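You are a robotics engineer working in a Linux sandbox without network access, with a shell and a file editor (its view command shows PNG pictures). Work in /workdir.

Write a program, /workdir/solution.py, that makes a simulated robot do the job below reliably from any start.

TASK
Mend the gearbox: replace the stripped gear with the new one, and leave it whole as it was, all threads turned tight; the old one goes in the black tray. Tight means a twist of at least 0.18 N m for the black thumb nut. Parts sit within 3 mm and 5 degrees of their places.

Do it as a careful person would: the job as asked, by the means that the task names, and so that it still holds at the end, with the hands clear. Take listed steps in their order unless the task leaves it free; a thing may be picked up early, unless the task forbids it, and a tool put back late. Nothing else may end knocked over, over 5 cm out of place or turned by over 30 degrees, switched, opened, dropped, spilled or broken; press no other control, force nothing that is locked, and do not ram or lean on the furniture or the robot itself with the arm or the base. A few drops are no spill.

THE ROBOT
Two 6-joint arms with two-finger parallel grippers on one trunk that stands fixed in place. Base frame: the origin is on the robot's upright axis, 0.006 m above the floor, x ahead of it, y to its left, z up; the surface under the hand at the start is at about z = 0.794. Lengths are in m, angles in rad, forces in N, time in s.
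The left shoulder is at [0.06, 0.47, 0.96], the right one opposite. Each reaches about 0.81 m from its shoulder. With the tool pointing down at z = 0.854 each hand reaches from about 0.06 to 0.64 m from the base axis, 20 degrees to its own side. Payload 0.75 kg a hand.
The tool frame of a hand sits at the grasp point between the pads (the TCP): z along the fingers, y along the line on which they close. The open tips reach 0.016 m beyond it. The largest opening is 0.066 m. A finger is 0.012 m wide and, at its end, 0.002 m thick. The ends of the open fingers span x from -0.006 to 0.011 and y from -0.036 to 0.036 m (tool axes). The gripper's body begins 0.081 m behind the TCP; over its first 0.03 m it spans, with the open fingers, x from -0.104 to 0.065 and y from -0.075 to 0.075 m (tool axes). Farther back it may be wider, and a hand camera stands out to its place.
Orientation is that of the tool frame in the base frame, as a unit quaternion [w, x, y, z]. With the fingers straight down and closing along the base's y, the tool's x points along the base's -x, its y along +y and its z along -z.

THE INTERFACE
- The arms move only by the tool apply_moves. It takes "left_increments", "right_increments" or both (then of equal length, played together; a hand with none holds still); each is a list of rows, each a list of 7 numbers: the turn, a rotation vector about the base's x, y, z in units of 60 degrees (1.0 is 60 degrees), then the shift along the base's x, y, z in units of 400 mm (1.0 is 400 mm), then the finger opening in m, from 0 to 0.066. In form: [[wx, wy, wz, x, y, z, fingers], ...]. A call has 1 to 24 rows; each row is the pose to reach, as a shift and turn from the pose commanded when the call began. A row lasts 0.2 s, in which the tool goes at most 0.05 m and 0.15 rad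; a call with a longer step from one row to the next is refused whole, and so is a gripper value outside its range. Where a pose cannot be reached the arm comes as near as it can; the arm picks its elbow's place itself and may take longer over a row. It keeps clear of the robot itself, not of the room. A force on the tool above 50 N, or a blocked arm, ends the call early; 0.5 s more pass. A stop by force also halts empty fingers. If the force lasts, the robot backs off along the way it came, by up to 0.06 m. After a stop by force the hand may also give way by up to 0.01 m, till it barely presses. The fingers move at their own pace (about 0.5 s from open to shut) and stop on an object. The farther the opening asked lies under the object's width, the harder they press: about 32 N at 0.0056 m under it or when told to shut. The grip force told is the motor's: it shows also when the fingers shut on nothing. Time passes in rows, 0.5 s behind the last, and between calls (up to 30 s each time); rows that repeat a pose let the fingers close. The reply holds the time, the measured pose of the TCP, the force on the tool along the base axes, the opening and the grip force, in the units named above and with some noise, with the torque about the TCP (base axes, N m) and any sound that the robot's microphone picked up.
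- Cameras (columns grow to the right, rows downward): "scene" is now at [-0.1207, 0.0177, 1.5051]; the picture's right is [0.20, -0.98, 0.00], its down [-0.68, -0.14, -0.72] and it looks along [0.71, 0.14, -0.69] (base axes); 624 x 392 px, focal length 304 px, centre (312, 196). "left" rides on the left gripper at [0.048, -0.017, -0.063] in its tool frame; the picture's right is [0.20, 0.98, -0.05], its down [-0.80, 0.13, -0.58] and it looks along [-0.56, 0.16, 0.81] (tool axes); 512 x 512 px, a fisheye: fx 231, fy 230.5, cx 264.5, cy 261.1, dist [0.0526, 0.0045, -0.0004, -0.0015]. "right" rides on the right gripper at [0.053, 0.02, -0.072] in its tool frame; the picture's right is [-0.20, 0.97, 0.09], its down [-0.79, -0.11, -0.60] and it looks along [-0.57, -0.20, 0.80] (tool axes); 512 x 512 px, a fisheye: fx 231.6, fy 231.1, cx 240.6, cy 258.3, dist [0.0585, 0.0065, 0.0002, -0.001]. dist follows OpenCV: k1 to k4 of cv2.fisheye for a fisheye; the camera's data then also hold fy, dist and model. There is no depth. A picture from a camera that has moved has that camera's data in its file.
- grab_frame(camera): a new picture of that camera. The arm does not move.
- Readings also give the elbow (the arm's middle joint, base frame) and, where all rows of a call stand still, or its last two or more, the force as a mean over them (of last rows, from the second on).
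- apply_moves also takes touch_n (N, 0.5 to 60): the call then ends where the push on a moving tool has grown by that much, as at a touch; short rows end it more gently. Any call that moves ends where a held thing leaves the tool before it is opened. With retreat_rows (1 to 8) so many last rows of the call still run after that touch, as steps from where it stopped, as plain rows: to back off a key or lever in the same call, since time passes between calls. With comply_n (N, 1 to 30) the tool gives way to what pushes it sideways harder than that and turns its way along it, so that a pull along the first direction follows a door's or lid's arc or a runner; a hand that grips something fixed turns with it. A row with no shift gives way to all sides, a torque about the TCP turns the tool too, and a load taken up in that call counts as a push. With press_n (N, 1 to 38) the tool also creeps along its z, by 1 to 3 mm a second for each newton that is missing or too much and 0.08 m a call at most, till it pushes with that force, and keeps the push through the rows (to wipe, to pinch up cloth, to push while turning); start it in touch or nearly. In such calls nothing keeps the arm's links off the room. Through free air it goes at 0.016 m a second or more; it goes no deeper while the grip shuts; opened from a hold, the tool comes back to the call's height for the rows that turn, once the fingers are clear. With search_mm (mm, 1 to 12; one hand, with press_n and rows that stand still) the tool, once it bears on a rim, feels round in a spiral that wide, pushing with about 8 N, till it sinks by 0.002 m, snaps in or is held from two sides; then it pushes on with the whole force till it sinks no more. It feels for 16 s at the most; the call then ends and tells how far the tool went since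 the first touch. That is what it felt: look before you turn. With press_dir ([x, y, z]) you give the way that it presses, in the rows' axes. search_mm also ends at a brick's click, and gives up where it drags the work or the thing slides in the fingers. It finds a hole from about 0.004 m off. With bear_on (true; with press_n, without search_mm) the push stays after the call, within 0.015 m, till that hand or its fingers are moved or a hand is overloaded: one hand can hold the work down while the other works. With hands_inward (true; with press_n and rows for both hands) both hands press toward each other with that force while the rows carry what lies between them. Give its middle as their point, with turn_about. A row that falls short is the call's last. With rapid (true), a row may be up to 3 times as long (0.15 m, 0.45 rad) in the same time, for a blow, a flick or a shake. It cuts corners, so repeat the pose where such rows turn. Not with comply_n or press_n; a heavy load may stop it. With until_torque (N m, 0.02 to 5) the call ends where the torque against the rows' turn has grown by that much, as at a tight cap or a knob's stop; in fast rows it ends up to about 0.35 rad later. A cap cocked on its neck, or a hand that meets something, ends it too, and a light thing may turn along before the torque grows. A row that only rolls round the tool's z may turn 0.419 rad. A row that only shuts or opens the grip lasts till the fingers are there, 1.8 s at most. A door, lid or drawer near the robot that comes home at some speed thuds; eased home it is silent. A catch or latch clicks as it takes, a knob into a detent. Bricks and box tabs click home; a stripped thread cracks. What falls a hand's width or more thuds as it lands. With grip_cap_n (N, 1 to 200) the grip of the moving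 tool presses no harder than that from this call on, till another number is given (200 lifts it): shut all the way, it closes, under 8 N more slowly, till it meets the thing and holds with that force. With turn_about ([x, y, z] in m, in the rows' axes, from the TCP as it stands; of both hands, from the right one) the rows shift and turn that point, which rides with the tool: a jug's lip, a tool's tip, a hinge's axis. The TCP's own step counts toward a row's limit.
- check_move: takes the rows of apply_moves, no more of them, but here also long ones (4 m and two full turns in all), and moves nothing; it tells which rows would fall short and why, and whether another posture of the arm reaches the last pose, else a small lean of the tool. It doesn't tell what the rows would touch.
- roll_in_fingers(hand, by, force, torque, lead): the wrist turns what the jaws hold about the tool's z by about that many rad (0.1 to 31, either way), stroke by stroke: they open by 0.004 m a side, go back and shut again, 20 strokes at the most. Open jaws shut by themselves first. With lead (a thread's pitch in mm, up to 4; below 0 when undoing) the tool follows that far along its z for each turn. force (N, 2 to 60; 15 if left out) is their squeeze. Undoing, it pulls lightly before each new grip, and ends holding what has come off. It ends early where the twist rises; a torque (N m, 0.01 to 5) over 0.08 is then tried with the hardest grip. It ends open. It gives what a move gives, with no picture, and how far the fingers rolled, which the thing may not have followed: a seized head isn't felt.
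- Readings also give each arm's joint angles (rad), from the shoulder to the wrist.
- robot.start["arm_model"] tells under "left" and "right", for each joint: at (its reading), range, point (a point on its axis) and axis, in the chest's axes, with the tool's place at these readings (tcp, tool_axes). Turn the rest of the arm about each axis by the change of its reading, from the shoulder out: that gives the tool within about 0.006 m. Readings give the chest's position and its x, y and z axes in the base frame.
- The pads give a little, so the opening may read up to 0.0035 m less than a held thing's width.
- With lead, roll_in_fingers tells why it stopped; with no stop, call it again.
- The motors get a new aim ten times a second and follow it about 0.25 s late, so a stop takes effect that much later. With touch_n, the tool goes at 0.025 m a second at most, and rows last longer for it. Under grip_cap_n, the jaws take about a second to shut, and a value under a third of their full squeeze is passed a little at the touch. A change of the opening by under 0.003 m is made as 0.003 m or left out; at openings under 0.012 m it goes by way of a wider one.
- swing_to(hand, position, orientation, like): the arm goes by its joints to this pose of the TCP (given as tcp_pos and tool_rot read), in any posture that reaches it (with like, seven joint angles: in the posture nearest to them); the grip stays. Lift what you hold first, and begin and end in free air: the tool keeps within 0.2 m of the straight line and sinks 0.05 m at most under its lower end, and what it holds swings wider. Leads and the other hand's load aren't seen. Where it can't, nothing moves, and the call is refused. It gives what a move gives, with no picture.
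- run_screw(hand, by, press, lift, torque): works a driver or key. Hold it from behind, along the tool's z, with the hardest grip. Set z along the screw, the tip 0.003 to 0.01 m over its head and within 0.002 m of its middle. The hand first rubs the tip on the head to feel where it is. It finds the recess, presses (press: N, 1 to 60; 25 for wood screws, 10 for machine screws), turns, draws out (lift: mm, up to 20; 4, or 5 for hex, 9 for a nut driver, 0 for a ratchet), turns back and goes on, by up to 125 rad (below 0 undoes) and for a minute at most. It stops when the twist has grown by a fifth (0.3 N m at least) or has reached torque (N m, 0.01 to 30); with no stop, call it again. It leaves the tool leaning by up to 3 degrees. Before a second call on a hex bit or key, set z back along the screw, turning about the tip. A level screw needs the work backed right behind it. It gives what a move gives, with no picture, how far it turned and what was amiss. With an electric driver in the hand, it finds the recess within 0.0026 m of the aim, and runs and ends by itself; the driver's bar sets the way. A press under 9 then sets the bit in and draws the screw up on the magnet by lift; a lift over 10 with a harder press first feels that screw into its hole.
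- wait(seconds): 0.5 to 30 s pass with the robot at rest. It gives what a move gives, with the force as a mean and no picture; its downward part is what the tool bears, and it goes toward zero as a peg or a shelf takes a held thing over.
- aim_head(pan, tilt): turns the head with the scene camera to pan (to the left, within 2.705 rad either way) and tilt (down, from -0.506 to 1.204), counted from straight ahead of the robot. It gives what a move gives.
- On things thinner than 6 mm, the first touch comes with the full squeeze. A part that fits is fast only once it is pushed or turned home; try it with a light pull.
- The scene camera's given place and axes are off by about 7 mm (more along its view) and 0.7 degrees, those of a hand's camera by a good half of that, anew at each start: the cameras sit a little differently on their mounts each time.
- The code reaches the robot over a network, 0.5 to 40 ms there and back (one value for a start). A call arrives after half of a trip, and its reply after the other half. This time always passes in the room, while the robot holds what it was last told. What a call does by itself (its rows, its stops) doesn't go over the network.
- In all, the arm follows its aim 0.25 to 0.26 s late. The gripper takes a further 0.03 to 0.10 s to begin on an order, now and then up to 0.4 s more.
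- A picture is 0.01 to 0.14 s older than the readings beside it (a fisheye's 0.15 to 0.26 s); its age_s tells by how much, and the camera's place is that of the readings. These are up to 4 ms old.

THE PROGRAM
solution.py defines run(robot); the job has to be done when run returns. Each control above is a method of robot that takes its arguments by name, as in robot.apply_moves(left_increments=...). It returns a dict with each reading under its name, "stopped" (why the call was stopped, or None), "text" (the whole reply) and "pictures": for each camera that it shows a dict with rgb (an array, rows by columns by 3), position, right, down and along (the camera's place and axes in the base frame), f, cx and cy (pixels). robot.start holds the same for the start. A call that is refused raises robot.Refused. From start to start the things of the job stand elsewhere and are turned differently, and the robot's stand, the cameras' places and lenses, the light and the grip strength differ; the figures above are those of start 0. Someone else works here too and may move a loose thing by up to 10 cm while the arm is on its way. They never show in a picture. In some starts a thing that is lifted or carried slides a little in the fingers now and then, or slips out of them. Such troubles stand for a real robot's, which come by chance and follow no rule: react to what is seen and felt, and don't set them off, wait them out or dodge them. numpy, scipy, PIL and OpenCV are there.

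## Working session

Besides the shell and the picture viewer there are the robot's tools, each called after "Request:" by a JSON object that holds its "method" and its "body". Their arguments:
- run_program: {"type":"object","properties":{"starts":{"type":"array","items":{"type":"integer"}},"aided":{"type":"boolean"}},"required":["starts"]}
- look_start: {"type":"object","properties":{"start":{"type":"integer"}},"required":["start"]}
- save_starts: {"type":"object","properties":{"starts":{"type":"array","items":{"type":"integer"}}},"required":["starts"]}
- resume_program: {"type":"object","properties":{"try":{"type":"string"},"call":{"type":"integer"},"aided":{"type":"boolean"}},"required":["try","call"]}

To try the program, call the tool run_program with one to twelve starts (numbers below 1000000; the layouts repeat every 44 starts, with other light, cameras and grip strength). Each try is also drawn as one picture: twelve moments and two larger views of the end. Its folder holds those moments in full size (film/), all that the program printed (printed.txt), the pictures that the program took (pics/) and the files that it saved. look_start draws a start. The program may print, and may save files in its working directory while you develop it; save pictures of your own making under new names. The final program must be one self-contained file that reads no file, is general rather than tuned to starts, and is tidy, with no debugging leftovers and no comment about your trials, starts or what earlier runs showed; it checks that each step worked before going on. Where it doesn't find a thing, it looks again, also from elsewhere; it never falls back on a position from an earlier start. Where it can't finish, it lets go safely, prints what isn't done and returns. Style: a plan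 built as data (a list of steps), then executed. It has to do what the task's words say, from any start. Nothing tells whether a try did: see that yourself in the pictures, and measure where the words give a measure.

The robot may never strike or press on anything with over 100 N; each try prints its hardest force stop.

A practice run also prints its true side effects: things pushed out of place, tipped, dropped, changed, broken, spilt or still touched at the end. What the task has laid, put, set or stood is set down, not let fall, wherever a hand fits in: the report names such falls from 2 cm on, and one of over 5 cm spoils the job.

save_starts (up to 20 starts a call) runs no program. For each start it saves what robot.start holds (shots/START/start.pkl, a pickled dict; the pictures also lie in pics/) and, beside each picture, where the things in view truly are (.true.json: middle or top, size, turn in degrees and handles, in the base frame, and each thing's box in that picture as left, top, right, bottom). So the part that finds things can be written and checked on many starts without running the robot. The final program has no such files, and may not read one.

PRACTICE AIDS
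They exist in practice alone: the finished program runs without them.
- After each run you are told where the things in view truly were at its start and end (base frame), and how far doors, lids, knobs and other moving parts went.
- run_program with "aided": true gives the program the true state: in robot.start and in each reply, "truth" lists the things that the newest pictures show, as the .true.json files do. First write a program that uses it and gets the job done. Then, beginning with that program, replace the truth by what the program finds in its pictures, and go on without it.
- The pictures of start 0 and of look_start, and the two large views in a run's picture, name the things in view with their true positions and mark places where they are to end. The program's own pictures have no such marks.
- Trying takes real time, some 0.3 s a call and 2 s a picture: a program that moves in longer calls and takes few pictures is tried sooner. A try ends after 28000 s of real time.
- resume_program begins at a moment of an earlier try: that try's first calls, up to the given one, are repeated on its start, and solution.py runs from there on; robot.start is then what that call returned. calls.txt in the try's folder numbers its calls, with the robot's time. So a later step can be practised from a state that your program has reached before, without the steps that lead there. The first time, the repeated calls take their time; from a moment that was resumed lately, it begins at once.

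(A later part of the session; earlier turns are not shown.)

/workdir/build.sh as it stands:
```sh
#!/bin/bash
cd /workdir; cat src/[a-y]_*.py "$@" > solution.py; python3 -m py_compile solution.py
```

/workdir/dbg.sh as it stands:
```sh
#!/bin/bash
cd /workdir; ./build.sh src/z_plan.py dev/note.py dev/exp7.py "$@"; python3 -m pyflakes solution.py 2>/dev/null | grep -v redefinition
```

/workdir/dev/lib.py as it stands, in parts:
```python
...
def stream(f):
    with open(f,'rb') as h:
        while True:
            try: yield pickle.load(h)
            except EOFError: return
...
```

```bash
cd /workdir && cat src/z_plan.py dev/exp7.py dev/note.py dev/g.sh dev/show.py
```

```text
# ---------------------------------------------------------------- the plan

Step = namedtuple("Step", "words skill part", defaults=[None])

PLAN = [
    Step("look over the bench", Job.survey),
    Step("unscrew", Job.unscrew, "first nut"),
    Step("unscrew", Job.unscrew, "second nut"),
    Step("take off", Job.take_out, "cover"),
    Step("take out", Job.take_out, "rod"),
    Step("take out", Job.take_out, "green gear"),
    Step("discard", Job.discard, "stripped gear"),
    Step("put in", Job.put_in, "new gear"),
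    Step("put back", Job.put_in, "green gear"),
    Step("put back", Job.put_in, "rod"),
    Step("put back", Job.put_in, "cover"),
    Step("screw on", Job.screw_on, "first nut"),
    Step("screw on", Job.screw_on, "second nut"),
    Step("leave the gearbox where it stood", Job.slide_home),
    Step("take the hands away", Job.withdraw),
]
ATTEMPTS = 6


def describe(step):
    return f"{step.words} the {step.part}" if step.part else step.words


def perform(job, step):
    """Does one step; after a mishap it looks at things anew and tries again."""
    parts = [part for part in job.world.parts if part.name == step.part]
    for attempt in range(ATTEMPTS):
        try:
            if attempt:
                job.recover(parts)
            return step.skill(job, *parts)
        except (Mishap, job.robot.Refused) as mishap:
            print(f"{describe(step)}: {mishap}")
            note("MISHAP", mishap)
    raise Failure(f"it went wrong {ATTEMPTS} times")


def run(robot):
    job = Job(robot)
    for index, step in enumerate(PLAN):
        try:
            perform(job, step)
        except Failure as failure:
            print(f"Stopped, because {failure}. Not done: {'; '.join(map(describe, PLAN[index:]))}.")
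            with suppress(Failure, Mishap, robot.Refused):
                job.let_go()
                job.withdraw()
            return
    print("The gearbox is mended.")


def run(robot):
    robot=Spy(robot)
    job,i=restore(robot) if robot.start['t']>0 else (Job(robot),0)
    for i in range(i,len(PLAN)):
        try:perform(job,PLAN[i])
        except Failure as e:
            print('FAILED',i,e);job.let_go();job.withdraw();return
        save(job,i+1)
    print('DONE')
import pickle,os,time as _time
np.set_printoptions(precision=1,suppress=True,linewidth=200)
_LOG=[];_T={};_TN=[None]
_NAMES={'cover':'red gearbox cover','rod':'orange pusher rod','white tray':'white spares tray'}
def note(*a,fit=None,truth=None):
    a=[round(float(x),4 if abs(x)<.1 else 2) if isinstance(x,(float,np.floating)) else x for x in a]
    if fit is not None:
        view,things,_=fit.scene(fit.x)[0];pts=[]
        for (s,pose),(P,E,N,W) in zip(things,fit.matches[0]):
            p=view.project(apply(pose,P));pts.append(np.c_[p,(abs(((p-E)*N).sum(1))<1.2)&(W>.2)])
        with open('fits.pkl','ab') as f: pickle.dump((Spy.n,a[:2],np.vstack(pts).astype('f4'),[t[1] for t in things]),f)
    if truth is not None and _TN[0]:
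        for t in _TN[0]:
            if t['name']=='gearbox' and 'centre' in t: a+=['TRUE box',t['centre'],t['yaw'],t['tilt'],'err',(truth.state[:2]-t['centre'][:2])*1000,round((truth.table-t['foot_top_z'][0])*1000,1),round(np.degrees(wrap(truth.state[3]))-t['yaw'],1),round(truth.size,3)]
    with open('log.txt','a') as f: print(f'[{Spy.n}]',*a,file=f)
def tr(*names):
    note('TRUTH',[(t['name'],t['centre'],t['foot_top_z'],t['yaw'],t['tilt']) for t in _TN[0] or [] if 'centre' in t and any(n in t['name'] for n in names)])
class Spy:
    n=0
    def __init__(s,r): s.r=r;s.start=r.start;s.Refused=r.Refused;s.last=r.start;s.see(r.start)
    def see(s,r):
        _TN[0]=r.get('truth');_T.update({t['name']:t for t in r.get('truth') or [] if 'centre' in t})
    def __getattr__(s,k):
        def f(**a):
            r=getattr(s.r,k)(**a);Spy.n+=1
            if k=='grab_frame': s.see(r)
            else:
                s.last=r
                ex=[l for l in r['text'].split('\n') if not l.startswith(('t:','left_','right_','chest','head ','left joints allow','right joints allow','stops so far','stopped in row'))]
                if ex or r['stopped']: note('REPLY',k,r['stopped'],ex)
            with open('calls.pkl','ab') as fh: pickle.dump((Spy.n,k,a,{x:y for x,y in r.items() if x!='pictures'}),fh)
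            return r
        return f
_ARM=('aim','sag','band','jaws','resting','bracket','told','angles','opening','jacobian','flicked')
def save(job,i):
    w=job.world
    for a in w.arms:a.take(job.robot.wait(seconds=.5)) if a is w.arms[0] else a.take(w.arms[0].reply)
    def h(p): return None if p.holder is None else 'w' if p.holder is w else w.arms.index(p.holder)
    d=dict(i=i,n=Spy.n,start=job.robot.start,state=w.state.copy(),cov=w.covariance,arms=[{k:getattr(a,k) for k in _ARM} for a in w.arms],
        parts=[(h(p),p.local,p.seat) for p in w.parts+w.trays],bench=job.planner.bench.__dict__ if job.planner else None,T=_T,
        job={k:v for k,v in job.__dict__.items() if isinstance(v,(np.ndarray,float,int,bool))},booked=[p.booked for p in w.parts])
    pickle.dump(d,open(f'ck{i}.pkl','wb'));note('CHECKPOINT',i,'call',Spy.n,'t',w.arms[0].reply['t'],'cpu',round(_time.process_time()))
def restore(robot):
    """the checkpoint whose time is that of robot.start, from the run named in /workdir/dev/resume.txt"""
    run,i=open('/workdir/dev/resume.txt').read().split();d=pickle.load(open(f'/workdir/runs/{run}/ck{i}.pkl','rb'))
    now=robot.start;robot.start=d['start'];job=Job(robot);w=job.world;Spy.n=d['n'];_T.update(d['T'])
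    w.state[:]=d['state'];w.covariance=d['cov'];job.__dict__.update(d['job'])
    for a,v in zip(w.arms,d['arms']):a.__dict__.update(v);a.take(now)
    for p,(h,l,s) in zip(w.parts+w.trays,d['parts']):p.holder=None if h is None else w if h=='w' else w.arms[h];p.local=l;p.seat=s
    for p,b in zip(w.parts,d.get('booked',[])):p.booked=b
    b=Bench.__new__(Bench);b.__dict__.update(d['bench']);job.planner=Planner(w,b)
    return job,d['i']
#!/bin/bash
# g.sh run 'pattern' [width]
grep -E "^\[[0-9]+\] ($2)" /workdir/runs/$1/log.txt | sed 's/TRUE box//; s/  */ /g; s/\[ /[/g' | cut -c1-${3:-120}
"""show.py run n1 n2 ... [z=crop size] : pictures with the fitted points"""
from lib import *
run=sys.argv[1];ns=[int(a) for a in sys.argv[2:] if a.isdigit()];crop=([int(a[2:]) for a in sys.argv if a.startswith('z=')]+[512])[0]
F=list(stream(f'/workdir/runs/{run}/fits.pkl'));ims=[]
for n in ns:
    last={tuple(a):p for m,a,p,*_ in sorted((f for f in F if f[0]==n),key=lambda f:f[2][:,2].sum())};pts=[];c=np.array([256,256])
    for a,p in last.items():
        if 'raw' not in sys.argv:pts+=[(p[p[:,2]>0,:2],(0,255,0) if a[0]=='box' else (0,255,255)),(p[p[:,2]==0,:2],(255,0,255))]
        if a[0]=='part' and len(p):c=p[:,:2].mean(0)
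    rgb=picture(run,n)['rgb']
    if rgb.shape[0]!=512:rgb=np.pad(rgb,((0,120),(0,0),(0,0)))[:,56:568]
    c=np.clip(c.astype(int),crop//2,512-crop//2);ims.append(zoom(rgb,(*(c-crop//2),*(c+crop//2)),400/crop,.75,0,pts))
mont(ims,min(4,len(ims)),labels=ns)
```

```bash
cd /workdir && ./dbg.sh && wc -l solution.py && df -h /workdir | tail -1 && du -sh runs
```

```text
(no output)
```

Request:
{"method": "run_program", "body": {"starts": [35,12], "aided": true}}

```text
start 35: the program ran to its end; ended at 1402 s after 1214 calls; force stops 0; side effects: none; picture: runs/020_start35/film.png
truly, at the start (base frame, m): gearbox middle [0.343, 0.007, 0.824], turned -117.0 degrees; blue gear middle [0.366, 0.04, 0.817], turned -117.0 degrees; new gear middle [0.341, 0.168, 0.806], turned -140.0 degrees; green gear middle [0.34, -0.012, 0.832], turned -117.0 degrees; orange pusher rod middle [0.308, -0.04, 0.835], turned -117.0 degrees; red gearbox cover middle [0.343, 0.007, 0.845], turned -117.0 degrees; black thumb nut middle [0.355, 0.076, 0.855], turned 117.0 degrees; black thumb nut middle [0.332, -0.058, 0.855], turned -117.0 degrees; stripped gear middle [0.353, 0.014, 0.824], turned -117.0 degrees; black tray top [0.34, -0.169, 0.797], turned -87.0 degrees; black tray middle [0.34, -0.169, 0.804], turned -87.0 degrees; white spares tray middle [0.343, 0.19, 0.797], turned -98.0 degrees; gearbox leaflet middle [0.354, 0.508, 0.925], turned -84.0 degrees; dart magazine middle [0.659, -0.131, 0.807], turned -92.0 degrees
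truly, at the end (base frame, m): gearbox middle [0.332, 0.002, 0.824], turned -122.0 degrees; blue gear middle [0.358, 0.032, 0.817], turned -121.0 degrees; new gear middle [0.342, 0.007, 0.824], turned 159.0 degrees; green gear middle [0.327, -0.018, 0.832], turned -109.0 degrees; orange pusher rod middle [0.293, -0.043, 0.835], turned -123.0 degrees; red gearbox cover middle [0.332, 0.002, 0.845], turned -122.0 degrees; black thumb nut middle [0.35, 0.069, 0.857], turned 134.0 degrees; black thumb nut middle [0.316, -0.062, 0.857], turned -41.0 degrees; stripped gear middle [0.331, -0.172, 0.806], turned -132.0 degrees; black tray top [0.34, -0.169, 0.797], turned -87.0 degrees; gearbox leaflet middle [0.354, 0.508, 0.925], turned -84.0 degrees
truly, parts that move: charge current dial turns from 0 (shut) to 250 (open) degrees: 203.1 at the start, 203.1 to 203.1 on the way, 203.1 at the end; magazine follower slides from 0 (shut) to 69 (open) mm: -0 at the start, -0 to -0 on the way, -0 at the end; upper feed lip turns from 0 (shut) to 10 (open) degrees: -0 at the start, -0 to -0 on the way, -0 at the end; charger start button slides from 0 (shut) to 2 (open) mm: -0 at the start, -0 to -0 on the way, -0 at the end; left flywheel turns from 0 (shut) to 360 (open) degrees: 0 at the start, 0 to 0 on the way, 0 at the end; rev button slides from 0 (shut) to 2 (open) mm: -0 at the start, -0 to -0 on the way, -0 at the end; right flywheel turns from 0 (shut) to 360 (open) degrees: 0 at the start, 0 to 0 on the way, 0 at the end
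put back the rod: the rod does not sit well
put back the rod: the rod does not sit well
put back the rod: the rod is not to be seen in its seat
put back the rod: the fingers do not hold the rod
screw on the second nut: the second nut does not sit well
screw on the second nut: the second nut does not sit well
DONE

start 12: the program ran to its end; ended at 1330 s after 1188 calls; force stops 0; side effects: none; picture: runs/020_start12/film.png
truly, at the start (base frame, m): gearbox middle [0.473, 0.083, 0.822], turned -49.0 degrees; blue gear middle [0.451, 0.118, 0.815], turned -49.0 degrees; new gear middle [0.498, -0.103, 0.804], turned 156.0 degrees; green gear middle [0.49, 0.072, 0.83], turned -49.0 degrees; orange pusher rod middle [0.504, 0.031, 0.834], turned -49.0 degrees; red gearbox cover middle [0.473, 0.083, 0.843], turned -49.0 degrees; black thumb nut middle [0.413, 0.121, 0.855], turned 145.0 degrees; black thumb nut middle [0.53, 0.047, 0.854], turned -169.0 degrees; stripped gear middle [0.471, 0.095, 0.823], turned -49.0 degrees; black tray top [0.402, 0.301, 0.794], turned -89.0 degrees; black tray middle [0.402, 0.301, 0.802], turned -89.0 degrees; white spares tray middle [0.514, -0.097, 0.795], turned -90.0 degrees; gearbox leaflet middle [0.409, 0.595, 0.923], turned -86.0 degrees
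truly, at the end (base frame, m): gearbox middle [0.474, 0.085, 0.822], turned -49.0 degrees; blue gear middle [0.451, 0.12, 0.815], turned -49.0 degrees; new gear middle [0.471, 0.098, 0.823], turned -134.0 degrees; green gear middle [0.491, 0.075, 0.83], turned 0.0 degrees; orange pusher rod middle [0.504, 0.037, 0.834], turned -49.0 degrees; red gearbox cover middle [0.473, 0.085, 0.843], turned -49.0 degrees; black thumb nut middle [0.413, 0.123, 0.854], turned -40.0 degrees; black thumb nut middle [0.531, 0.051, 0.854], turned -30.0 degrees; stripped gear middle [0.408, 0.297, 0.804], turned -87.0 degrees; black tray top [0.402, 0.302, 0.794], turned -88.0 degrees; gearbox leaflet middle [0.409, 0.595, 0.923], turned -86.0 degrees; black tray middle [0.402, 0.302, 0.802], turned -88.0 degrees
truly, parts that move: charge current dial turns from 0 (shut) to 250 (open) degrees: 211.7 at the start, 211.7 to 211.7 on the way, 211.7 at the end; upper feed lip turns from 0 (shut) to 10 (open) degrees: -0 at the start, -0 to -0 on the way, -0 at the end; magazine follower slides from 0 (shut) to 62 (open) mm: -0 at the start, -0 to -0 on the way, -0 at the end; charger start button slides from 0 (shut) to 2 (open) mm: -0 at the start, -0 to -0 on the way, -0 at the end; left flywheel turns from 0 (shut) to 360 (open) degrees: 0 at the start, 0 to 0 on the way, 0 at the end; right flywheel turns from 0 (shut) to 360 (open) degrees: 0 at the start, 0 to 0 on the way, 0 at the end; rev button slides from 0 (shut) to 2 (open) mm: -0 at the start, -0 to -0 on the way, -0 at the end; battery type switch slides from 0 (shut) to 6 (open) mm: 0 at the start, 0 to 0 on the way, 0 at the end
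screw on the first nut: the fingers do not hold the first nut
screw on the second nut: the fingers do not hold the second nut
DONE
```

View /workdir/runs/020_start35/film.png

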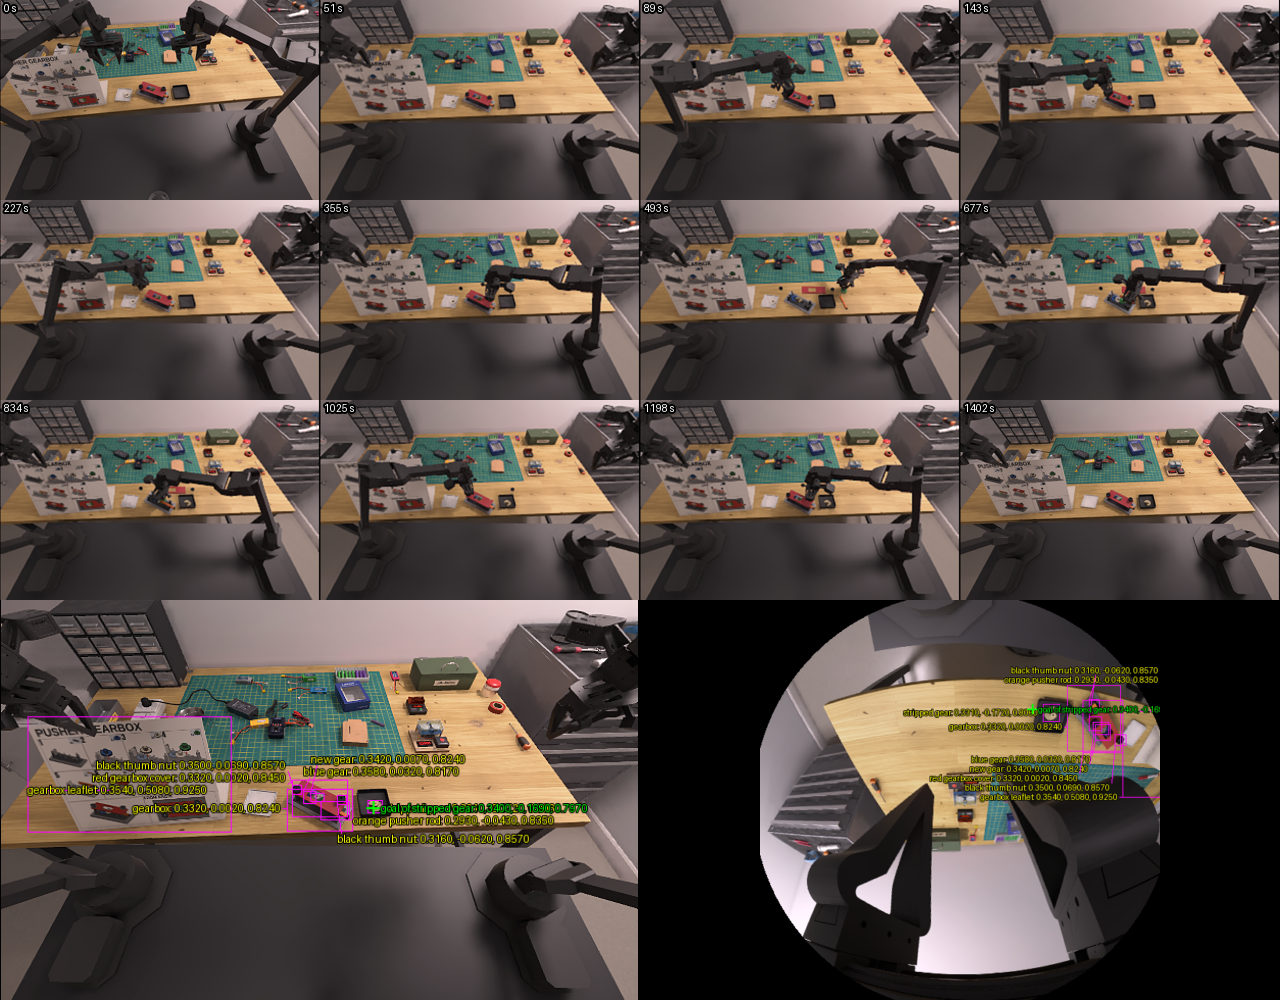

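```bash
cd /workdir && dev/g.sh 020_start35 'CHECK|MISHAP|seated|twist|nut|REPLY|letgo' 170
```

```text
[52] CHECKPOINT 1 call 52 t 93.2 cpu 9
[69] nut 0.63 0.0247
[80] nut 1.85 0.0247
[87] nut 2.95 0.0252
[94] nut 3.98 0.0256
[101] nut 4.85 0.025
[108] nut 6.02 0.025
[111] nut 6.19 0.025
[120] nut 6.69 0.0256
[123] nut 6.75 0.0256
[131] nut 7.3 0.025
[134] nut 11.8 0.025
[153] CHECKPOINT 2 call 153 t 235.0 cpu 14
[171] nut 0.23 0.0247
[182] nut 1.17 0.0247
[193] nut 2.03 0.025
[200] nut 2.75 0.025
[208] nut 3.83 0.0256
[218] nut 4.55 0.025
[227] nut 5.63 0.025
[230] nut 5.56 0.025
[240] nut 7.61 0.0254
[243] nut 8.96 0.0254
[262] CHECKPOINT 3 call 262 t 392.2 cpu 18
[294] CHECKPOINT 4 call 294 t 426.2 cpu 20
[328] CHECKPOINT 5 call 328 t 463.7 cpu 21
[362] CHECKPOINT 6 call 362 t 499.0 cpu 22
[398] CHECKPOINT 7 call 398 t 535.5 cpu 22
[447] seated [-0.4 -0.3 0.7 0.7 2.8 -0. ]
[448] CHECKPOINT 8 call 448 t 589.5 cpu 23
[499] seated [-0.5 0. -0.6 -6.6 -3.6 0. ]
[500] CHECKPOINT 9 call 500 t 647.9 cpu 25
[547] seated [3.2 0.6 -0.4 4.3 2.3 -13.4]
[547] MISHAP the rod does not sit well
[592] seated [3.1 -0.1 -0.8 4.5 4.1 -13.9]
[592] MISHAP the rod does not sit well
[651] MISHAP the rod is not to be seen in its seat
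[683] MISHAP the fingers do not hold the rod
[685] letgo rod 0.0 True [298.2 -43.9 832.1]
[752] seated [-0.2 0.4 -0.4 5.5 2.5 -9.3]
[753] CHECKPOINT 10 call 753 t 902.8 cpu 37
[794] seated [0.4 0.2 -0.1 -0.9 -0.4 5.4]
[795] CHECKPOINT 11 call 795 t 944.9 cpu 39
[835] nut 6.26 0.0247
[844] nut 5.07 0.0254
[852] nut 4.12 0.0252
[861] nut 3.09 0.0252
[881] twist 16 0.05 -0.01 0.01 0.04 0.04 0.1 0.01 0.04 0.05 0.02 0.04 0.03 0.5 0.55 0.0245
[884] nut 12.26 0.0245
[922] twist 31 0.01 -0.01 0.04 0.06 0.0 0.02 0.05 0.02 0.05 0.03 0.05 0.03 0.05 0.08 0.0247
[925] nut 1.82 0.0247
[942] twist 13 0.19 0.01 0.02 0.01 0.03 0.01 0.08 0.04 0.2 0.43 0.33 0.38 0.47 0.0247
[945] nut 1.46 0.0247
[950] seated [-0.3 -0.2 1.7 0.4 -5.7 0. ]
[951] CHECKPOINT 12 call 951 t 1110.0 cpu 43
[995] nut 6.51 0.0248
[1004] nut 5.4 0.025
[1019] nut 4.59 0.0252
[1032] nut 3.26 0.0254
[1049] twist 9 0.19 0.04 0.09 0.07 0.09 0.36 0.34 0.43 0.43 0.0247
[1052] nut 2.21 0.0247
[1066] twist 4 0.19 0.34 0.45 0.57 0.0247
[1069] nut 2.29 0.0247
[1074] seated [0.3 0.1 3. -0. 4.3 -0. ]
[1074] MISHAP the second nut does not sit well
[1118] twist 26 0.07 0.11 0.14 0.19 0.14 0.15 0.13 0.16 0.15 0.15 0.23 0.34 0.42 0.53 0.0247
[1121] nut 2.75 0.0247
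[1146] twist 20 0.09 0.09 0.05 0.07 0.09 0.11 0.14 0.12 0.13 0.11 0.13 0.15 0.73 1.21 0.0247
[1149] nut 2.63 0.0247
[1154] seated [0.1 0.1 2.7 -3.1 -2.4 0. ]
[1154] MISHAP the second nut does not sit well
[1182] twist 10 0.19 0.05 0.06 0.06 0.07 0.06 0.07 0.09 0.52 0.44 0.0247
[1185] nut 0.78 0.0247
[1200] twist 6 0.19 0.08 0.07 0.09 0.45 0.47 0.0247
[1203] nut 1.55 0.0247
[1208] seated [0.1 0. 2.1 1.7 3.1 -0. ]
[1209] CHECKPOINT 13 call 1209 t 1391.2 cpu 51
[1210] CHECKPOINT 14 call 1210 t 1392.3 cpu 51
[1214] CHECKPOINT 15 call 1214 t 1402.0 cpu 51
```

```bash
cd /workdir/dev && cat lib.py | head -70; cat > nuts.py <<'EOF'
"""nuts.py run from to: true nut poses at each picture"""
from lib import *
run=sys.argv[1];a,b=int(sys.argv[2]),int(sys.argv[3])
for n,k,args,r in stream(f'/workdir/runs/{run}/calls.pkl'):
    if k=='grab_frame' and a<=n<=b and r.get('truth'):
        T=[t for t in r['truth'] if 'centre' in t]
        box=[t for t in T if t['name']=='gearbox'];cov=[t for t in T if 'cover' in t['name']]
        print(n,args['camera'][0],[(t['foot_top_z'],t['yaw'],t['tilt']) for t in T if 'nut' in t['name']],'box',[(t['centre'][:2],t['foot_top_z'][0],t['yaw'],t['tilt']) for t in box],'cov',[t['foot_top_z'][1] for t in cov])
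EOF
python3 nuts.py 020_start35 20 70; python3 nuts.py 020_start35 830 1214
```

```text
import sys,glob,pickle,json
sys.path.insert(0,'/workdir/dev')
for _f in sorted(glob.glob('/workdir/src/[a-y]_*.py')): exec(compile(open(_f).read(),_f,'exec'))
from mont import mont,zoom
np.set_printoptions(precision=2,suppress=True,linewidth=200)
def toolpose(r,h):
    q=r[h+'_tool_rot'];return frame(Rotation.from_quat([*q[1:],q[0]]).as_matrix(),r[h+'_tcp_pos'])
def start(s): return pickle.load(open(f'/workdir/shots/{s}/start.pkl','rb'))
def truth(s):
    T={}
    for c in ['scene','left','right']:
        for t in json.load(open(f'/workdir/shots/{s}/pics/000_{c}.true.json'))['things']:
            if 'centre' in t: T[t['name']]=t
    return T
def draw(fit,k=0,box=None,z=2,gamma=0.7,grid=0):
    view,things,_=fit.scene(fit.x)[k];pts=[];allp=[]
    for (s,pose),(P,E,N,W) in zip(things,fit.matches[k]):
        p=view.project(apply(pose,P));m=abs(((p-E)*N).sum(1));ok=(m<1.2)&(W>.2)
        pts+=[(p[ok],(0,255,0)),(p[~ok],(255,0,255))];allp.append(p)
    if box is None: box=(0,0,512,512)
    if isinstance(box,int):
        a=np.vstack(allp);c=np.clip(((a.min(0)+a.max(0))/2 if len(a) else np.array([256,256])).astype(int),box//2,512-box//2);box=(c[0]-box//2,c[1]-box//2,c[0]+box//2,c[1]+box//2)
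    return zoom(view.rgb,box,z,gamma,grid,pts)
FITS=[]
QUIET=[1]
def note(*a,fit=None,truth=None):
    if not QUIET[0]: print(*a)
    if fit: FITS.append(fit)
class Fake:
    def __init__(s,st):s.start=st
def load(run):
    L,P,(st,ex)=pickle.load(open(f'/workdir/runs/{run}/log.pkl','rb'));return L,{n:r for n,c,l,r in P},st,ex
def stream(f):
    with open(f,'rb') as h:
        while True:
            try: yield pickle.load(h)
            except EOFError: return
def picture(run,n):
    from PIL import Image
    ns=[m for m,k,a,r in stream(f'/workdir/runs/{run}/calls.pkl') if k=='grab_frame']
    f=sorted(glob.glob(f'/workdir/runs/{run}/pics/*.png'),key=lambda f:int(f.split('/')[-1].split('_')[0]))[ns.index(n)-len(ns)];d=json.load(open(f[:-3]+'json'));d['rgb']=np.array(Image.open(f).convert('RGB'));return d
22 l [([0.848, 0.863], 117.0, 0), ([0.847, 0.862], -117.0, 0)] box [([0.343, 0.007], 0.793, -117.0, 0)] cov [0.847]
25 l [([0.848, 0.863], 117.0, 0), ([0.847, 0.862], -117.0, 0)] box [([0.343, 0.007], 0.793, -117.0, 0)] cov [0.847]
30 r [([0.848, 0.863], 117.0, 0), ([0.847, 0.862], -117.0, 0)] box [([0.343, 0.007], 0.793, -117.0, 0)] cov [0.847]
33 r [([0.848, 0.863], 117.0, 0), ([0.847, 0.862], -117.0, 0)] box [([0.343, 0.007], 0.793, -117.0, 0)] cov [0.847]
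37 r [([0.848, 0.863], 117.0, 0), ([0.847, 0.862], -117.0, 0)] box [([0.343, 0.007], 0.793, -117.0, 0)] cov [0.847]
40 r [([0.848, 0.863], 117.0, 0), ([0.847, 0.862], -117.0, 0)] box [([0.343, 0.007], 0.793, -117.0, 0)] cov [0.847]
43 r [([0.848, 0.863], 117.0, 0), ([0.847, 0.862], -117.0, 0)] box [([0.343, 0.007], 0.793, -117.0, 0)] cov [0.847]
46 r [([0.848, 0.863], 117.0, 0), ([0.847, 0.862], -117.0, 0)] box [([0.343, 0.007], 0.793, -117.0, 0)] cov [0.847]
51 l [([0.848, 0.863], 117.0, 0), ([0.847, 0.862], -117.0, 0)] box [([0.343, 0.007], 0.793, -117.0, 0)] cov [0.847]
56 l [([0.848, 0.863], 117.0, 0), ([0.847, 0.862], -117.0, 0)] box [([0.343, 0.007], 0.793, -117.0, 0)] cov [0.847]
69 l [([0.849, 0.863], 55.0, 0), ([0.847, 0.862], -116.0, 0)] box [([0.342, 0.008], 0.793, -116.0, 0)] cov [0.847]
832 l [([0.855, 0.869], -147.0, 0), ([0.793, 0.807], 158.0, 0)] box [([0.332, 0.002], 0.793, -121.0, 0)] cov [0.847]
835 l [([0.854, 0.869], -119.0, 0), ([0.793, 0.807], 158.0, 0)] box [([0.332, 0.002], 0.793, -121.0, 0)] cov [0.847]
844 l [([0.853, 0.868], -91.0, 0), ([0.793, 0.807], 158.0, 0)] box [([0.332, 0.002], 0.793, -121.0, 0)] cov [0.847]
852 l [([0.852, 0.867], -62.0, 0), ([0.793, 0.807], 158.0, 0)] box [([0.332, 0.002], 0.793, -121.0, 0)] cov [0.847]
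861 l [([0.851, 0.866], -30.0, 0), ([0.793, 0.807], 158.0, 0)] box [([0.332, 0.002], 0.793, -121.0, 0)] cov [0.847]
884 l [([0.851, 0.865], -177.0, 0), ([0.793, 0.807], 158.0, 0)] box [([0.332, 0.002], 0.793, -121.0, 0)] cov [0.849]
925 l [([0.85, 0.864], -138.0, 0), ([0.793, 0.807], 158.0, 0)] box [([0.332, 0.002], 0.793, -121.0, 0)] cov [0.847]
945 l [([0.849, 0.864], 135.0, 0), ([0.793, 0.807], 158.0, 0)] box [([0.332, 0.002], 0.793, -121.0, 0)] cov [0.847]
950 l [([0.849, 0.864], 135.0, 0), ([0.793, 0.807], 158.0, 0)] box [([0.332, 0.002], 0.793, -121.0, 0)] cov [0.847]
958 r [([0.849, 0.864], 135.0, 0), ([0.793, 0.807], 158.0, 0)] box [([0.332, 0.002], 0.793, -121.0, 0)] cov [0.847]
962 r [([0.849, 0.864], 135.0, 0), ([0.793, 0.807], 158.0, 0)] box [([0.332, 0.002], 0.793, -121.0, 0)] cov [0.847]
969 r [([0.849, 0.864], 135.0, 0), ([0.793, 0.808], 158.0, 0)] box [([0.332, 0.002], 0.793, -121.0, 0)] cov [0.847]
972 r [([0.849, 0.864], 135.0, 0), ([0.802, 0.817], 158.0, 0)] box [([0.332, 0.002], 0.793, -121.0, 0)] cov [0.847]
978 r [([0.849, 0.864], 135.0, 0), ([0.873, 0.889], -6.0, 2)] box [([0.332, 0.002], 0.793, -121.0, 0)] cov [0.847]
986 r [([0.849, 0.864], 135.0, 0), ([0.86, 0.876], -7.0, 2)] box [([0.332, 0.002], 0.793, -121.0, 0)] cov [0.847]
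992 r [([0.849, 0.864], 135.0, 0), ([0.855, 0.869], -7.0, 0)] box [([0.332, 0.002], 0.793, -121.0, 0)] cov [0.847]
995 r [([0.849, 0.864], 135.0, 0), ([0.854, 0.869], 19.0, 0)] box [([0.332, 0.002], 0.793, -121.0, 0)] cov [0.847]
1004 r [([0.849, 0.864], 135.0, 0), ([0.853, 0.868], 46.0, 0)] box [([0.332, 0.002], 0.793, -121.0, 0)] cov [0.847]
1019 r [([0.849, 0.864], 135.0, 0), ([0.852, 0.867], 86.0, 0)] box [([0.332, 0.002], 0.793, -121.0, 0)] cov [0.847]
1032 r [([0.849, 0.864], 135.0, 0), ([0.851, 0.866], 112.0, 0)] box [([0.332, 0.002], 0.793, -121.0, 0)] cov [0.847]
1052 r [([0.849, 0.864], 135.0, 0), ([0.851, 0.866], 68.0, 0)] box [([0.332, 0.002], 0.793, -121.0, 0)] cov [0.847]
1069 r [([0.849, 0.864], 135.0, 0), ([0.851, 0.866], 63.0, 0)] box [([0.332, 0.002], 0.793, -121.0, 0)] cov [0.847]
1074 r [([0.849, 0.864], 135.0, 0), ([0.851, 0.865], 63.0, 0)] box [([0.332, 0.001], 0.793, -121.0, 0)] cov [0.847]
1080 r [([0.849, 0.864], 135.0, 0), ([0.851, 0.865], 63.0, 0)] box [([0.332, 0.001], 0.793, -121.0, 0)] cov [0.847]
1084 r [([0.849, 0.864], 135.0, 0), ([0.851, 0.865], 63.0, 0)] box [([0.332, 0.001], 0.793, -121.0, 0)] cov [0.847]
1121 r [([0.849, 0.864], 135.0, 0), ([0.85, 0.865], -124.0, 0)] box [([0.332, 0.001], 0.793, -121.0, 0)] cov [0.847]
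1149 r [([0.849, 0.864], 135.0, 0), ([0.85, 0.864], 53.0, 0)] box [([0.332, 0.002], 0.793, -121.0, 0)] cov [0.847]
1154 r [([0.849, 0.864], 135.0, 0), ([0.85, 0.864], 53.0, 0)] box [([0.332, 0.002], 0.793, -121.0, 0)] cov [0.847]
1160 r [([0.849, 0.864], 135.0, 0), ([0.85, 0.864], 53.0, 0)] box [([0.332, 0.002], 0.793, -121.0, 0)] cov [0.847]
1164 r [([0.849, 0.864], 135.0, 0), ([0.85, 0.864], 53.0, 0)] box [([0.332, 0.002], 0.793, -121.0, 0)] cov [0.847]
1185 r [([0.849, 0.864], 135.0, 0), ([0.85, 0.864], -16.0, 0)] box [([0.332, 0.002], 0.793, -121.0, 0)] cov [0.847]
1203 r [([0.849, 0.864], 134.0, 0), ([0.849, 0.864], -41.0, 0)] box [([0.332, 0.002], 0.793, -122.0, 0)] cov [0.847]
1208 r [([0.849, 0.864], 134.0, 0), ([0.849, 0.864], -41.0, 0)] box [([0.332, 0.002], 0.793, -122.0, 0)] cov [0.847]
```

```bash
cd /workdir && dev/g.sh 020_start12 'CHECK|MISHAP|seated|twist|nut|REPLY|letgo|drag |dragged' 170
```

```text
[48] CHECKPOINT 1 call 48 t 83.9 cpu 8
[48] drag left 1.44 [0. -0.1 0. ] [-40. 50. 0. 0. 0. -300.]
[80] dragged [1.7 2.3 -0.3 0. 0. -7.8] [0.43, 0.133, 0.822] -66.0 0 err [-1.4 -3.2] -1.1 0.4 1.07
[94] nut 2.83 0.0258
[102] nut 3.88 0.0258
[116] nut 4.9 0.026
[123] nut 6.21 0.0258
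[126] nut 10.28 0.0258
[144] CHECKPOINT 2 call 144 t 210.8 cpu 13
[160] nut 1.14 0.0258
[168] nut 2.01 0.026
[179] nut 3.17 0.0258
[197] nut 4.13 0.0258
[205] nut 7.93 0.026
[208] nut 10.71 0.026
[226] CHECKPOINT 3 call 226 t 324.0 cpu 15
[268] CHECKPOINT 4 call 268 t 371.2 cpu 17
[306] CHECKPOINT 5 call 306 t 413.9 cpu 18
[339] CHECKPOINT 6 call 339 t 452.6 cpu 19
[379] CHECKPOINT 7 call 379 t 497.1 cpu 20
[460] seated [-0.2 -0.5 0.3 -2. -8.4 -0. ]
[461] CHECKPOINT 8 call 461 t 591.2 cpu 22
[519] seated [-0.1 -0.2 0.3 -9.8 -3. 0. ]
[520] CHECKPOINT 9 call 520 t 647.8 cpu 23
[582] seated [1. -0.8 0.3 -0.2 2.9 -5. ]
[583] CHECKPOINT 10 call 583 t 716.3 cpu 25
[626] seated [-0.6 -0.6 -0. -2.2 1.1 -2.6]
[627] CHECKPOINT 11 call 627 t 759.7 cpu 27
[680] nut 4.61 0.0253
[691] nut 3.67 0.026
[701] nut 2.64 0.0258
[710] nut 1.68 0.0258
[752] twist 33 0.05 0.08 0.03 0.09 0.04 0.07 0.06 0.07 0.09 0.06 0.1 0.08 0.09 0.1 0.0256
[755] nut 0.75 0.0256
[763] MISHAP the fingers do not hold the first nut
[764] letgo first nut 0.0 True [374.3 185.2 846.9]
[809] twist 17 0.1 0.12 0.11 0.12 0.11 0.07 0.11 0.09 0.12 0.05 0.36 0.35 0.56 0.64 0.0253
[812] nut 0.25 0.0253
[835] twist 17 0.06 0.07 0.06 0.1 0.12 0.19 0.14 0.19 0.21 0.24 0.28 0.31 0.38 0.39 0.0253
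[838] nut 0.19 0.0253
[843] seated [-0.2 -0.4 0.4 1.3 -2.2 -0. ]
[844] CHECKPOINT 12 call 844 t 998.1 cpu 33
[887] nut 4.41 0.0253
[897] MISHAP the fingers do not hold the second nut
[898] letgo second nut 0.0 True [465.5 91.2 852.4]
[954] twist 31 0.06 0.04 0.02 0.07 0.06 0.07 0.03 0.04 0.08 0.04 0.09 0.07 0.09 0.11 0.0252
[957] nut 2.93 0.0252
[994] twist 31 0.1 0.05 0.04 0.05 0.03 0.04 0.06 0.09 0.09 0.07 0.11 0.1 0.06 0.12 0.0255
[997] nut 1.88 0.0255
[1039] twist 31 0.08 0.04 0.05 0.06 0.07 0.12 0.12 0.08 0.07 0.07 0.04 0.08 0.07 0.11 0.0255
[1042] nut 0.82 0.0255
[1078] twist 31 0.05 0.04 0.07 0.07 0.03 0.08 0.08 0.06 0.05 0.08 0.05 0.0 0.05 0.05 0.0252
[1081] nut 0.05 0.0252
[1117] twist 31 0.11 0.09 0.1 0.06 0.05 0.08 0.08 0.09 0.05 0.08 0.06 0.09 0.1 0.18 0.0253
[1120] nut -0.82 0.0253
[1136] twist 12 0.19 0.16 0.27 0.29 0.23 0.29 0.28 0.38 0.3 0.27 0.42 0.47 0.0252
[1139] nut 0.1 0.0252
[1147] twist 3 0.19 0.49 0.56 0.0253
[1150] nut -0.38 0.0253
[1155] seated [-0. -0.3 0.2 1.9 -2.6 -0. ]
[1156] CHECKPOINT 13 call 1156 t 1290.2 cpu 40
[1156] drag left 1.41 [0. -0.1 0. ] [52.6 -58.4 -2.2 0. 0. -137.6]
[1185] dragged [-0.3 -0.4 -2.2 0. 0. -5. ] [0.474, 0.085, 0.822] -49.0 0 err [-3.4 -2.6] 0.7 0.4 1.068
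[1186] CHECKPOINT 14 call 1186 t 1325.2 cpu 41
[1188] CHECKPOINT 15 call 1188 t 1329.5 cpu 41
```

```bash
cd /workdir/dev && python3 show.py 020_start35 861 884 925 945 1032 1052 1069 1149 z=256 raw && cat > rd.py <<'EOF'
"""rd.py run side from to: readings"""
from lib import *
run,h=sys.argv[1],{'l':'left','r':'right'}[sys.argv[2]];a,b=int(sys.argv[3]),int(sys.argv[4])
for n,k,args,r in stream(f'/workdir/runs/{run}/calls.pkl'):
    if k=='apply_moves' and a<=n<=b:
        print(n,np.round(np.array(r[h+'_tcp_pos'])*1000,1),np.array(r[h+'_joint angles'])[[0,1,3,4,5,6]].tolist(),r[h+'_contact_force'],r[h+'_moment'],r[h+'_opening'],r[h+'_grip_force'])
EOF
python3 rd.py 020_start35 l 862 883;python3 rd.py 020_start35 r 1038 1067
```

```text
862 [353.7  74.  869.8] [0.951, 0.59, 1.344, -0.049, 1.227, -2.899] [2.0, -2.0, -1.2] [0.01, -0.03, -0.02] 0.0401 0.1
863 [353.3  75.  868. ] [0.949, 0.59, 1.351, -0.047, 1.222, 2.885] [0.9, 0.2, -0.6] [0.03, 0.07, 0.03] 0.0401 0.1
864 [353.7  74.3 869. ] [0.949, 0.59, 1.347, -0.047, 1.223, 2.892] [-3.6, 5.1, -2.2] [-0.09, -0.07, -0.03] 0.0401 0.1
865 [353.7  74.4 869. ] [0.949, 0.59, 1.347, -0.047, 1.223, 2.889] [-1.3, 2.7, 0.7] [-0.17, -0.14, 0.01] 0.0248 33.6
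866 [354.3  74.1 865.9] [0.951, 0.6, 1.34, -0.049, 1.225, 2.89] [-5.3, 8.9, 19.0] [-0.13, -0.12, -0.01] 0.0248 33.4
867 [354.4  73.7 865.2] [0.951, 0.606, 1.333, -0.049, 1.232, 2.855] [-2.9, 5.4, 20.1] [0.02, -0.04, 0.01] 0.0247 33.2
868 [354.4  73.7 865.2] [0.951, 0.606, 1.335, -0.051, 1.232, 2.819] [-0.9, 1.0, 20.7] [0.1, 0.16, 0.05] 0.0247 33.1
869 [354.4  73.7 865.2] [0.951, 0.606, 1.335, -0.051, 1.232, 2.618] [-3.5, 7.2, 19.6] [-0.03, -0.04, -0.01] 0.0247 33.2
870 [354.3  73.6 865.1] [0.951, 0.606, 1.333, -0.051, 1.232, 2.424] [-3.9, 5.4, 20.0] [-0.02, 0.06, 0.01] 0.0247 33.0
871 [354.3  73.6 865. ] [0.951, 0.606, 1.335, -0.051, 1.232, 2.224] [-2.7, 4.4, 19.8] [0.13, 0.22, 0.04] 0.0247 33.1
872 [354.1  73.7 864.2] [0.951, 0.606, 1.337, -0.051, 1.229, 2.021] [-2.0, 4.0, 20.8] [0.16, 0.07, 0.04] 0.0247 33.2
873 [354.   73.7 864.1] [0.951, 0.606, 1.337, -0.047, 1.229, 1.819] [-4.3, 7.6, 19.1] [-0.19, 0.0, 0.1] 0.0247 33.1
874 [353.9  73.7 864. ] [0.951, 0.606, 1.337, -0.047, 1.229, 1.618] [-2.1, 4.0, 19.1] [0.08, 0.05, 0.01] 0.0247 32.7
875 [353.9  74.  863.4] [0.951, 0.606, 1.339, -0.047, 1.225, 1.415] [-0.5, 0.7, 21.0] [0.16, 0.16, 0.04] 0.0247 32.7
876 [353.9  74.  862.8] [0.949, 0.606, 1.342, -0.045, 1.222, 1.215] [0.8, -0.1, 21.6] [0.2, 0.15, 0.05] 0.0247 33.7
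877 [353.9  74.  862.6] [0.949, 0.606, 1.342, -0.045, 1.222, 1.014] [-0.6, 1.2, 21.4] [0.2, 0.07, 0.02] 0.0245 32.8
878 [353.9  74.1 862.5] [0.949, 0.606, 1.342, -0.042, 1.222, 0.817] [-1.6, 2.6, 22.2] [0.15, -0.04, 0.04] 0.0245 33.7
879 [353.9  74.2 862.5] [0.948, 0.606, 1.344, -0.042, 1.222, 0.616] [-1.6, 2.7, 21.6] [0.14, 0.07, 0.03] 0.0245 33.0
880 [353.9  74.3 862.5] [0.948, 0.606, 1.344, -0.038, 1.22, 0.435] [-1.6, 1.7, 24.2] [0.41, 0.12, 0.5] 0.0245 32.7
881 [353.9  74.3 862.4] [0.946, 0.606, 1.344, -0.038, 1.22, 0.401] [1.0, -0.6, 25.0] [0.43, 0.24, 0.55] 0.0245 33.1
882 [353.9  74.3 862.5] [0.946, 0.606, 1.344, -0.038, 1.22, 0.401] [-0.4, 2.8, 22.6] [0.26, 0.07, 0.16] 0.0245 32.9
1038 [310.2 -59.9 871.2] [0.983, 0.508, 1.487, 0.11, 1.107, -2.878] [1.7, 2.3, -2.0] [0.14, -0.13, 0.0] 0.0403 0.1
1039 [311.8 -59.9 871.1] [0.983, 0.508, 1.487, 0.103, 1.101, -2.878] [0.8, 1.4, -1.8] [0.12, -0.11, 0.03] 0.0403 0.0
1040 [311.6 -60.4 871.1] [0.983, 0.508, 1.487, 0.103, 1.103, -2.878] [1.7, 1.3, 0.3] [0.22, -0.18, 0.02] 0.0247 33.0
1041 [312.1 -60.  867.4] [0.981, 0.518, 1.482, 0.103, 1.105, -2.878] [-3.0, -6.8, 20.7] [-0.03, -0.12, 0.03] 0.0247 33.8
1042 [312.1 -60.  866.5] [0.981, 0.52, 1.482, 0.103, 1.105, -2.845] [-4.2, -5.6, 21.0] [-0.07, -0.1, 0.04] 0.0245 33.0
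1043 [312.1 -60.  866.5] [0.981, 0.52, 1.482, 0.103, 1.105, -2.801] [-3.5, -5.3, 20.6] [-0.07, -0.12, 0.09] 0.0245 33.1
1044 [312.1 -59.8 866.2] [0.981, 0.524, 1.477, 0.106, 1.11, -2.608] [-3.3, -6.5, 20.4] [0.04, -0.17, 0.07] 0.0245 32.7
1045 [312.  -59.6 866.1] [0.981, 0.525, 1.475, 0.106, 1.112, -2.412] [-3.3, -4.8, 19.7] [0.03, -0.18, 0.09] 0.0245 32.1
1046 [312.  -59.5 866.1] [0.979, 0.527, 1.473, 0.108, 1.114, -2.225] [0.4, -3.3, 18.7] [0.26, 0.01, 0.36] 0.0247 33.4
1047 [311.9 -59.3 865.9] [0.979, 0.527, 1.473, 0.108, 1.114, -2.18] [1.0, -0.6, 21.8] [0.12, 0.07, 0.34] 0.0247 33.0
1048 [311.9 -59.4 865.9] [0.979, 0.527, 1.473, 0.108, 1.114, -2.152] [-2.7, -3.7, 20.9] [0.29, -0.02, 0.43] 0.0247 33.3
1049 [311.9 -59.3 866. ] [0.979, 0.527, 1.473, 0.112, 1.114, -2.115] [-2.3, -4.1, 20.9] [0.31, -0.22, 0.43] 0.0247 33.1
1050 [311.9 -59.4 866. ] [0.979, 0.527, 1.473, 0.112, 1.114, -2.115] [-3.8, -5.3, 18.4] [0.41, -0.34, -0.11] 0.0247 33.4
1053 [311.3 -61.5 868.5] [0.974, 0.524, 1.47, 0.119, 1.131, -2.121] [-2.6, -4.7, -1.6] [0.12, -0.16, 0.03] 0.0407 0.2
1054 [311.2 -60.2 868.6] [0.977, 0.524, 1.47, 0.117, 1.127, -2.889] [2.1, 2.8, 0.3] [-0.11, 0.07, 0.01] 0.0407 0.1
1055 [310.6 -59.7 872.3] [0.983, 0.515, 1.471, 0.108, 1.126, -2.88] [3.7, 5.8, -1.4] [0.07, 0.01, -0.01] 0.0407 0.1
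1056 [312.1 -61.2 869.7] [0.983, 0.515, 1.48, 0.096, 1.115, -2.876] [2.8, 3.7, -0.4] [0.14, -0.13, 0.04] 0.0407 0.0
1057 [310.7 -61.2 869.5] [0.984, 0.515, 1.48, 0.096, 1.117, -2.871] [0.7, -0.4, -1.5] [0.13, -0.1, 0.01] 0.0407 0.1
1058 [311.3 -58.4 869.7] [0.986, 0.515, 1.48, 0.099, 1.105, -2.875] [1.5, 2.2, -1.3] [0.12, -0.11, 0.0] 0.0407 0.0
1059 [312.  -61.7 869.3] [0.986, 0.515, 1.48, 0.087, 1.115, -2.875] [0.5, -1.7, -0.9] [0.0, -0.02, 0.06] 0.0407 0.0
1060 [313.7 -59.9 869.3] [0.986, 0.515, 1.48, 0.086, 1.103, -2.875] [3.2, 4.0, -1.3] [0.04, -0.12, 0.02] 0.0407 0.1
1061 [312.2 -59.5 869.4] [0.986, 0.515, 1.48, 0.094, 1.105, -2.875] [2.4, 3.0, -1.1] [0.12, -0.12, -0.02] 0.0407 0.0
1062 [312.1 -59.8 869.3] [0.986, 0.515, 1.48, 0.094, 1.107, -2.875] [1.3, 1.6, 0.8] [0.21, -0.13, 0.0] 0.0245 33.3
1063 [312.5 -59.  865.8] [0.984, 0.532, 1.463, 0.094, 1.122, -2.875] [-5.1, -10.0, 23.1] [0.21, -0.1, 0.05] 0.0247 33.1
1064 [312.5 -59.  865.8] [0.984, 0.532, 1.461, 0.094, 1.124, -2.859] [-2.6, -6.2, 22.2] [0.2, 0.08, 0.34] 0.0247 32.6
1065 [312.5 -59.  865.8] [0.984, 0.532, 1.461, 0.096, 1.124, -2.829] [-2.9, -5.2, 24.1] [0.23, 0.25, 0.45] 0.0247 32.9
1066 [312.5 -58.9 865.8] [0.984, 0.532, 1.461, 0.096, 1.124, -2.794] [0.1, -3.4, 26.5] [0.2, 0.4, 0.57] 0.0247 33.0
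1067 [312.5 -59.  865.8] [0.984, 0.532, 1.461, 0.096, 1.124, -2.793] [-2.2, -3.7, 23.7] [0.42, 0.21, 0.13] 0.0247 33.5
```

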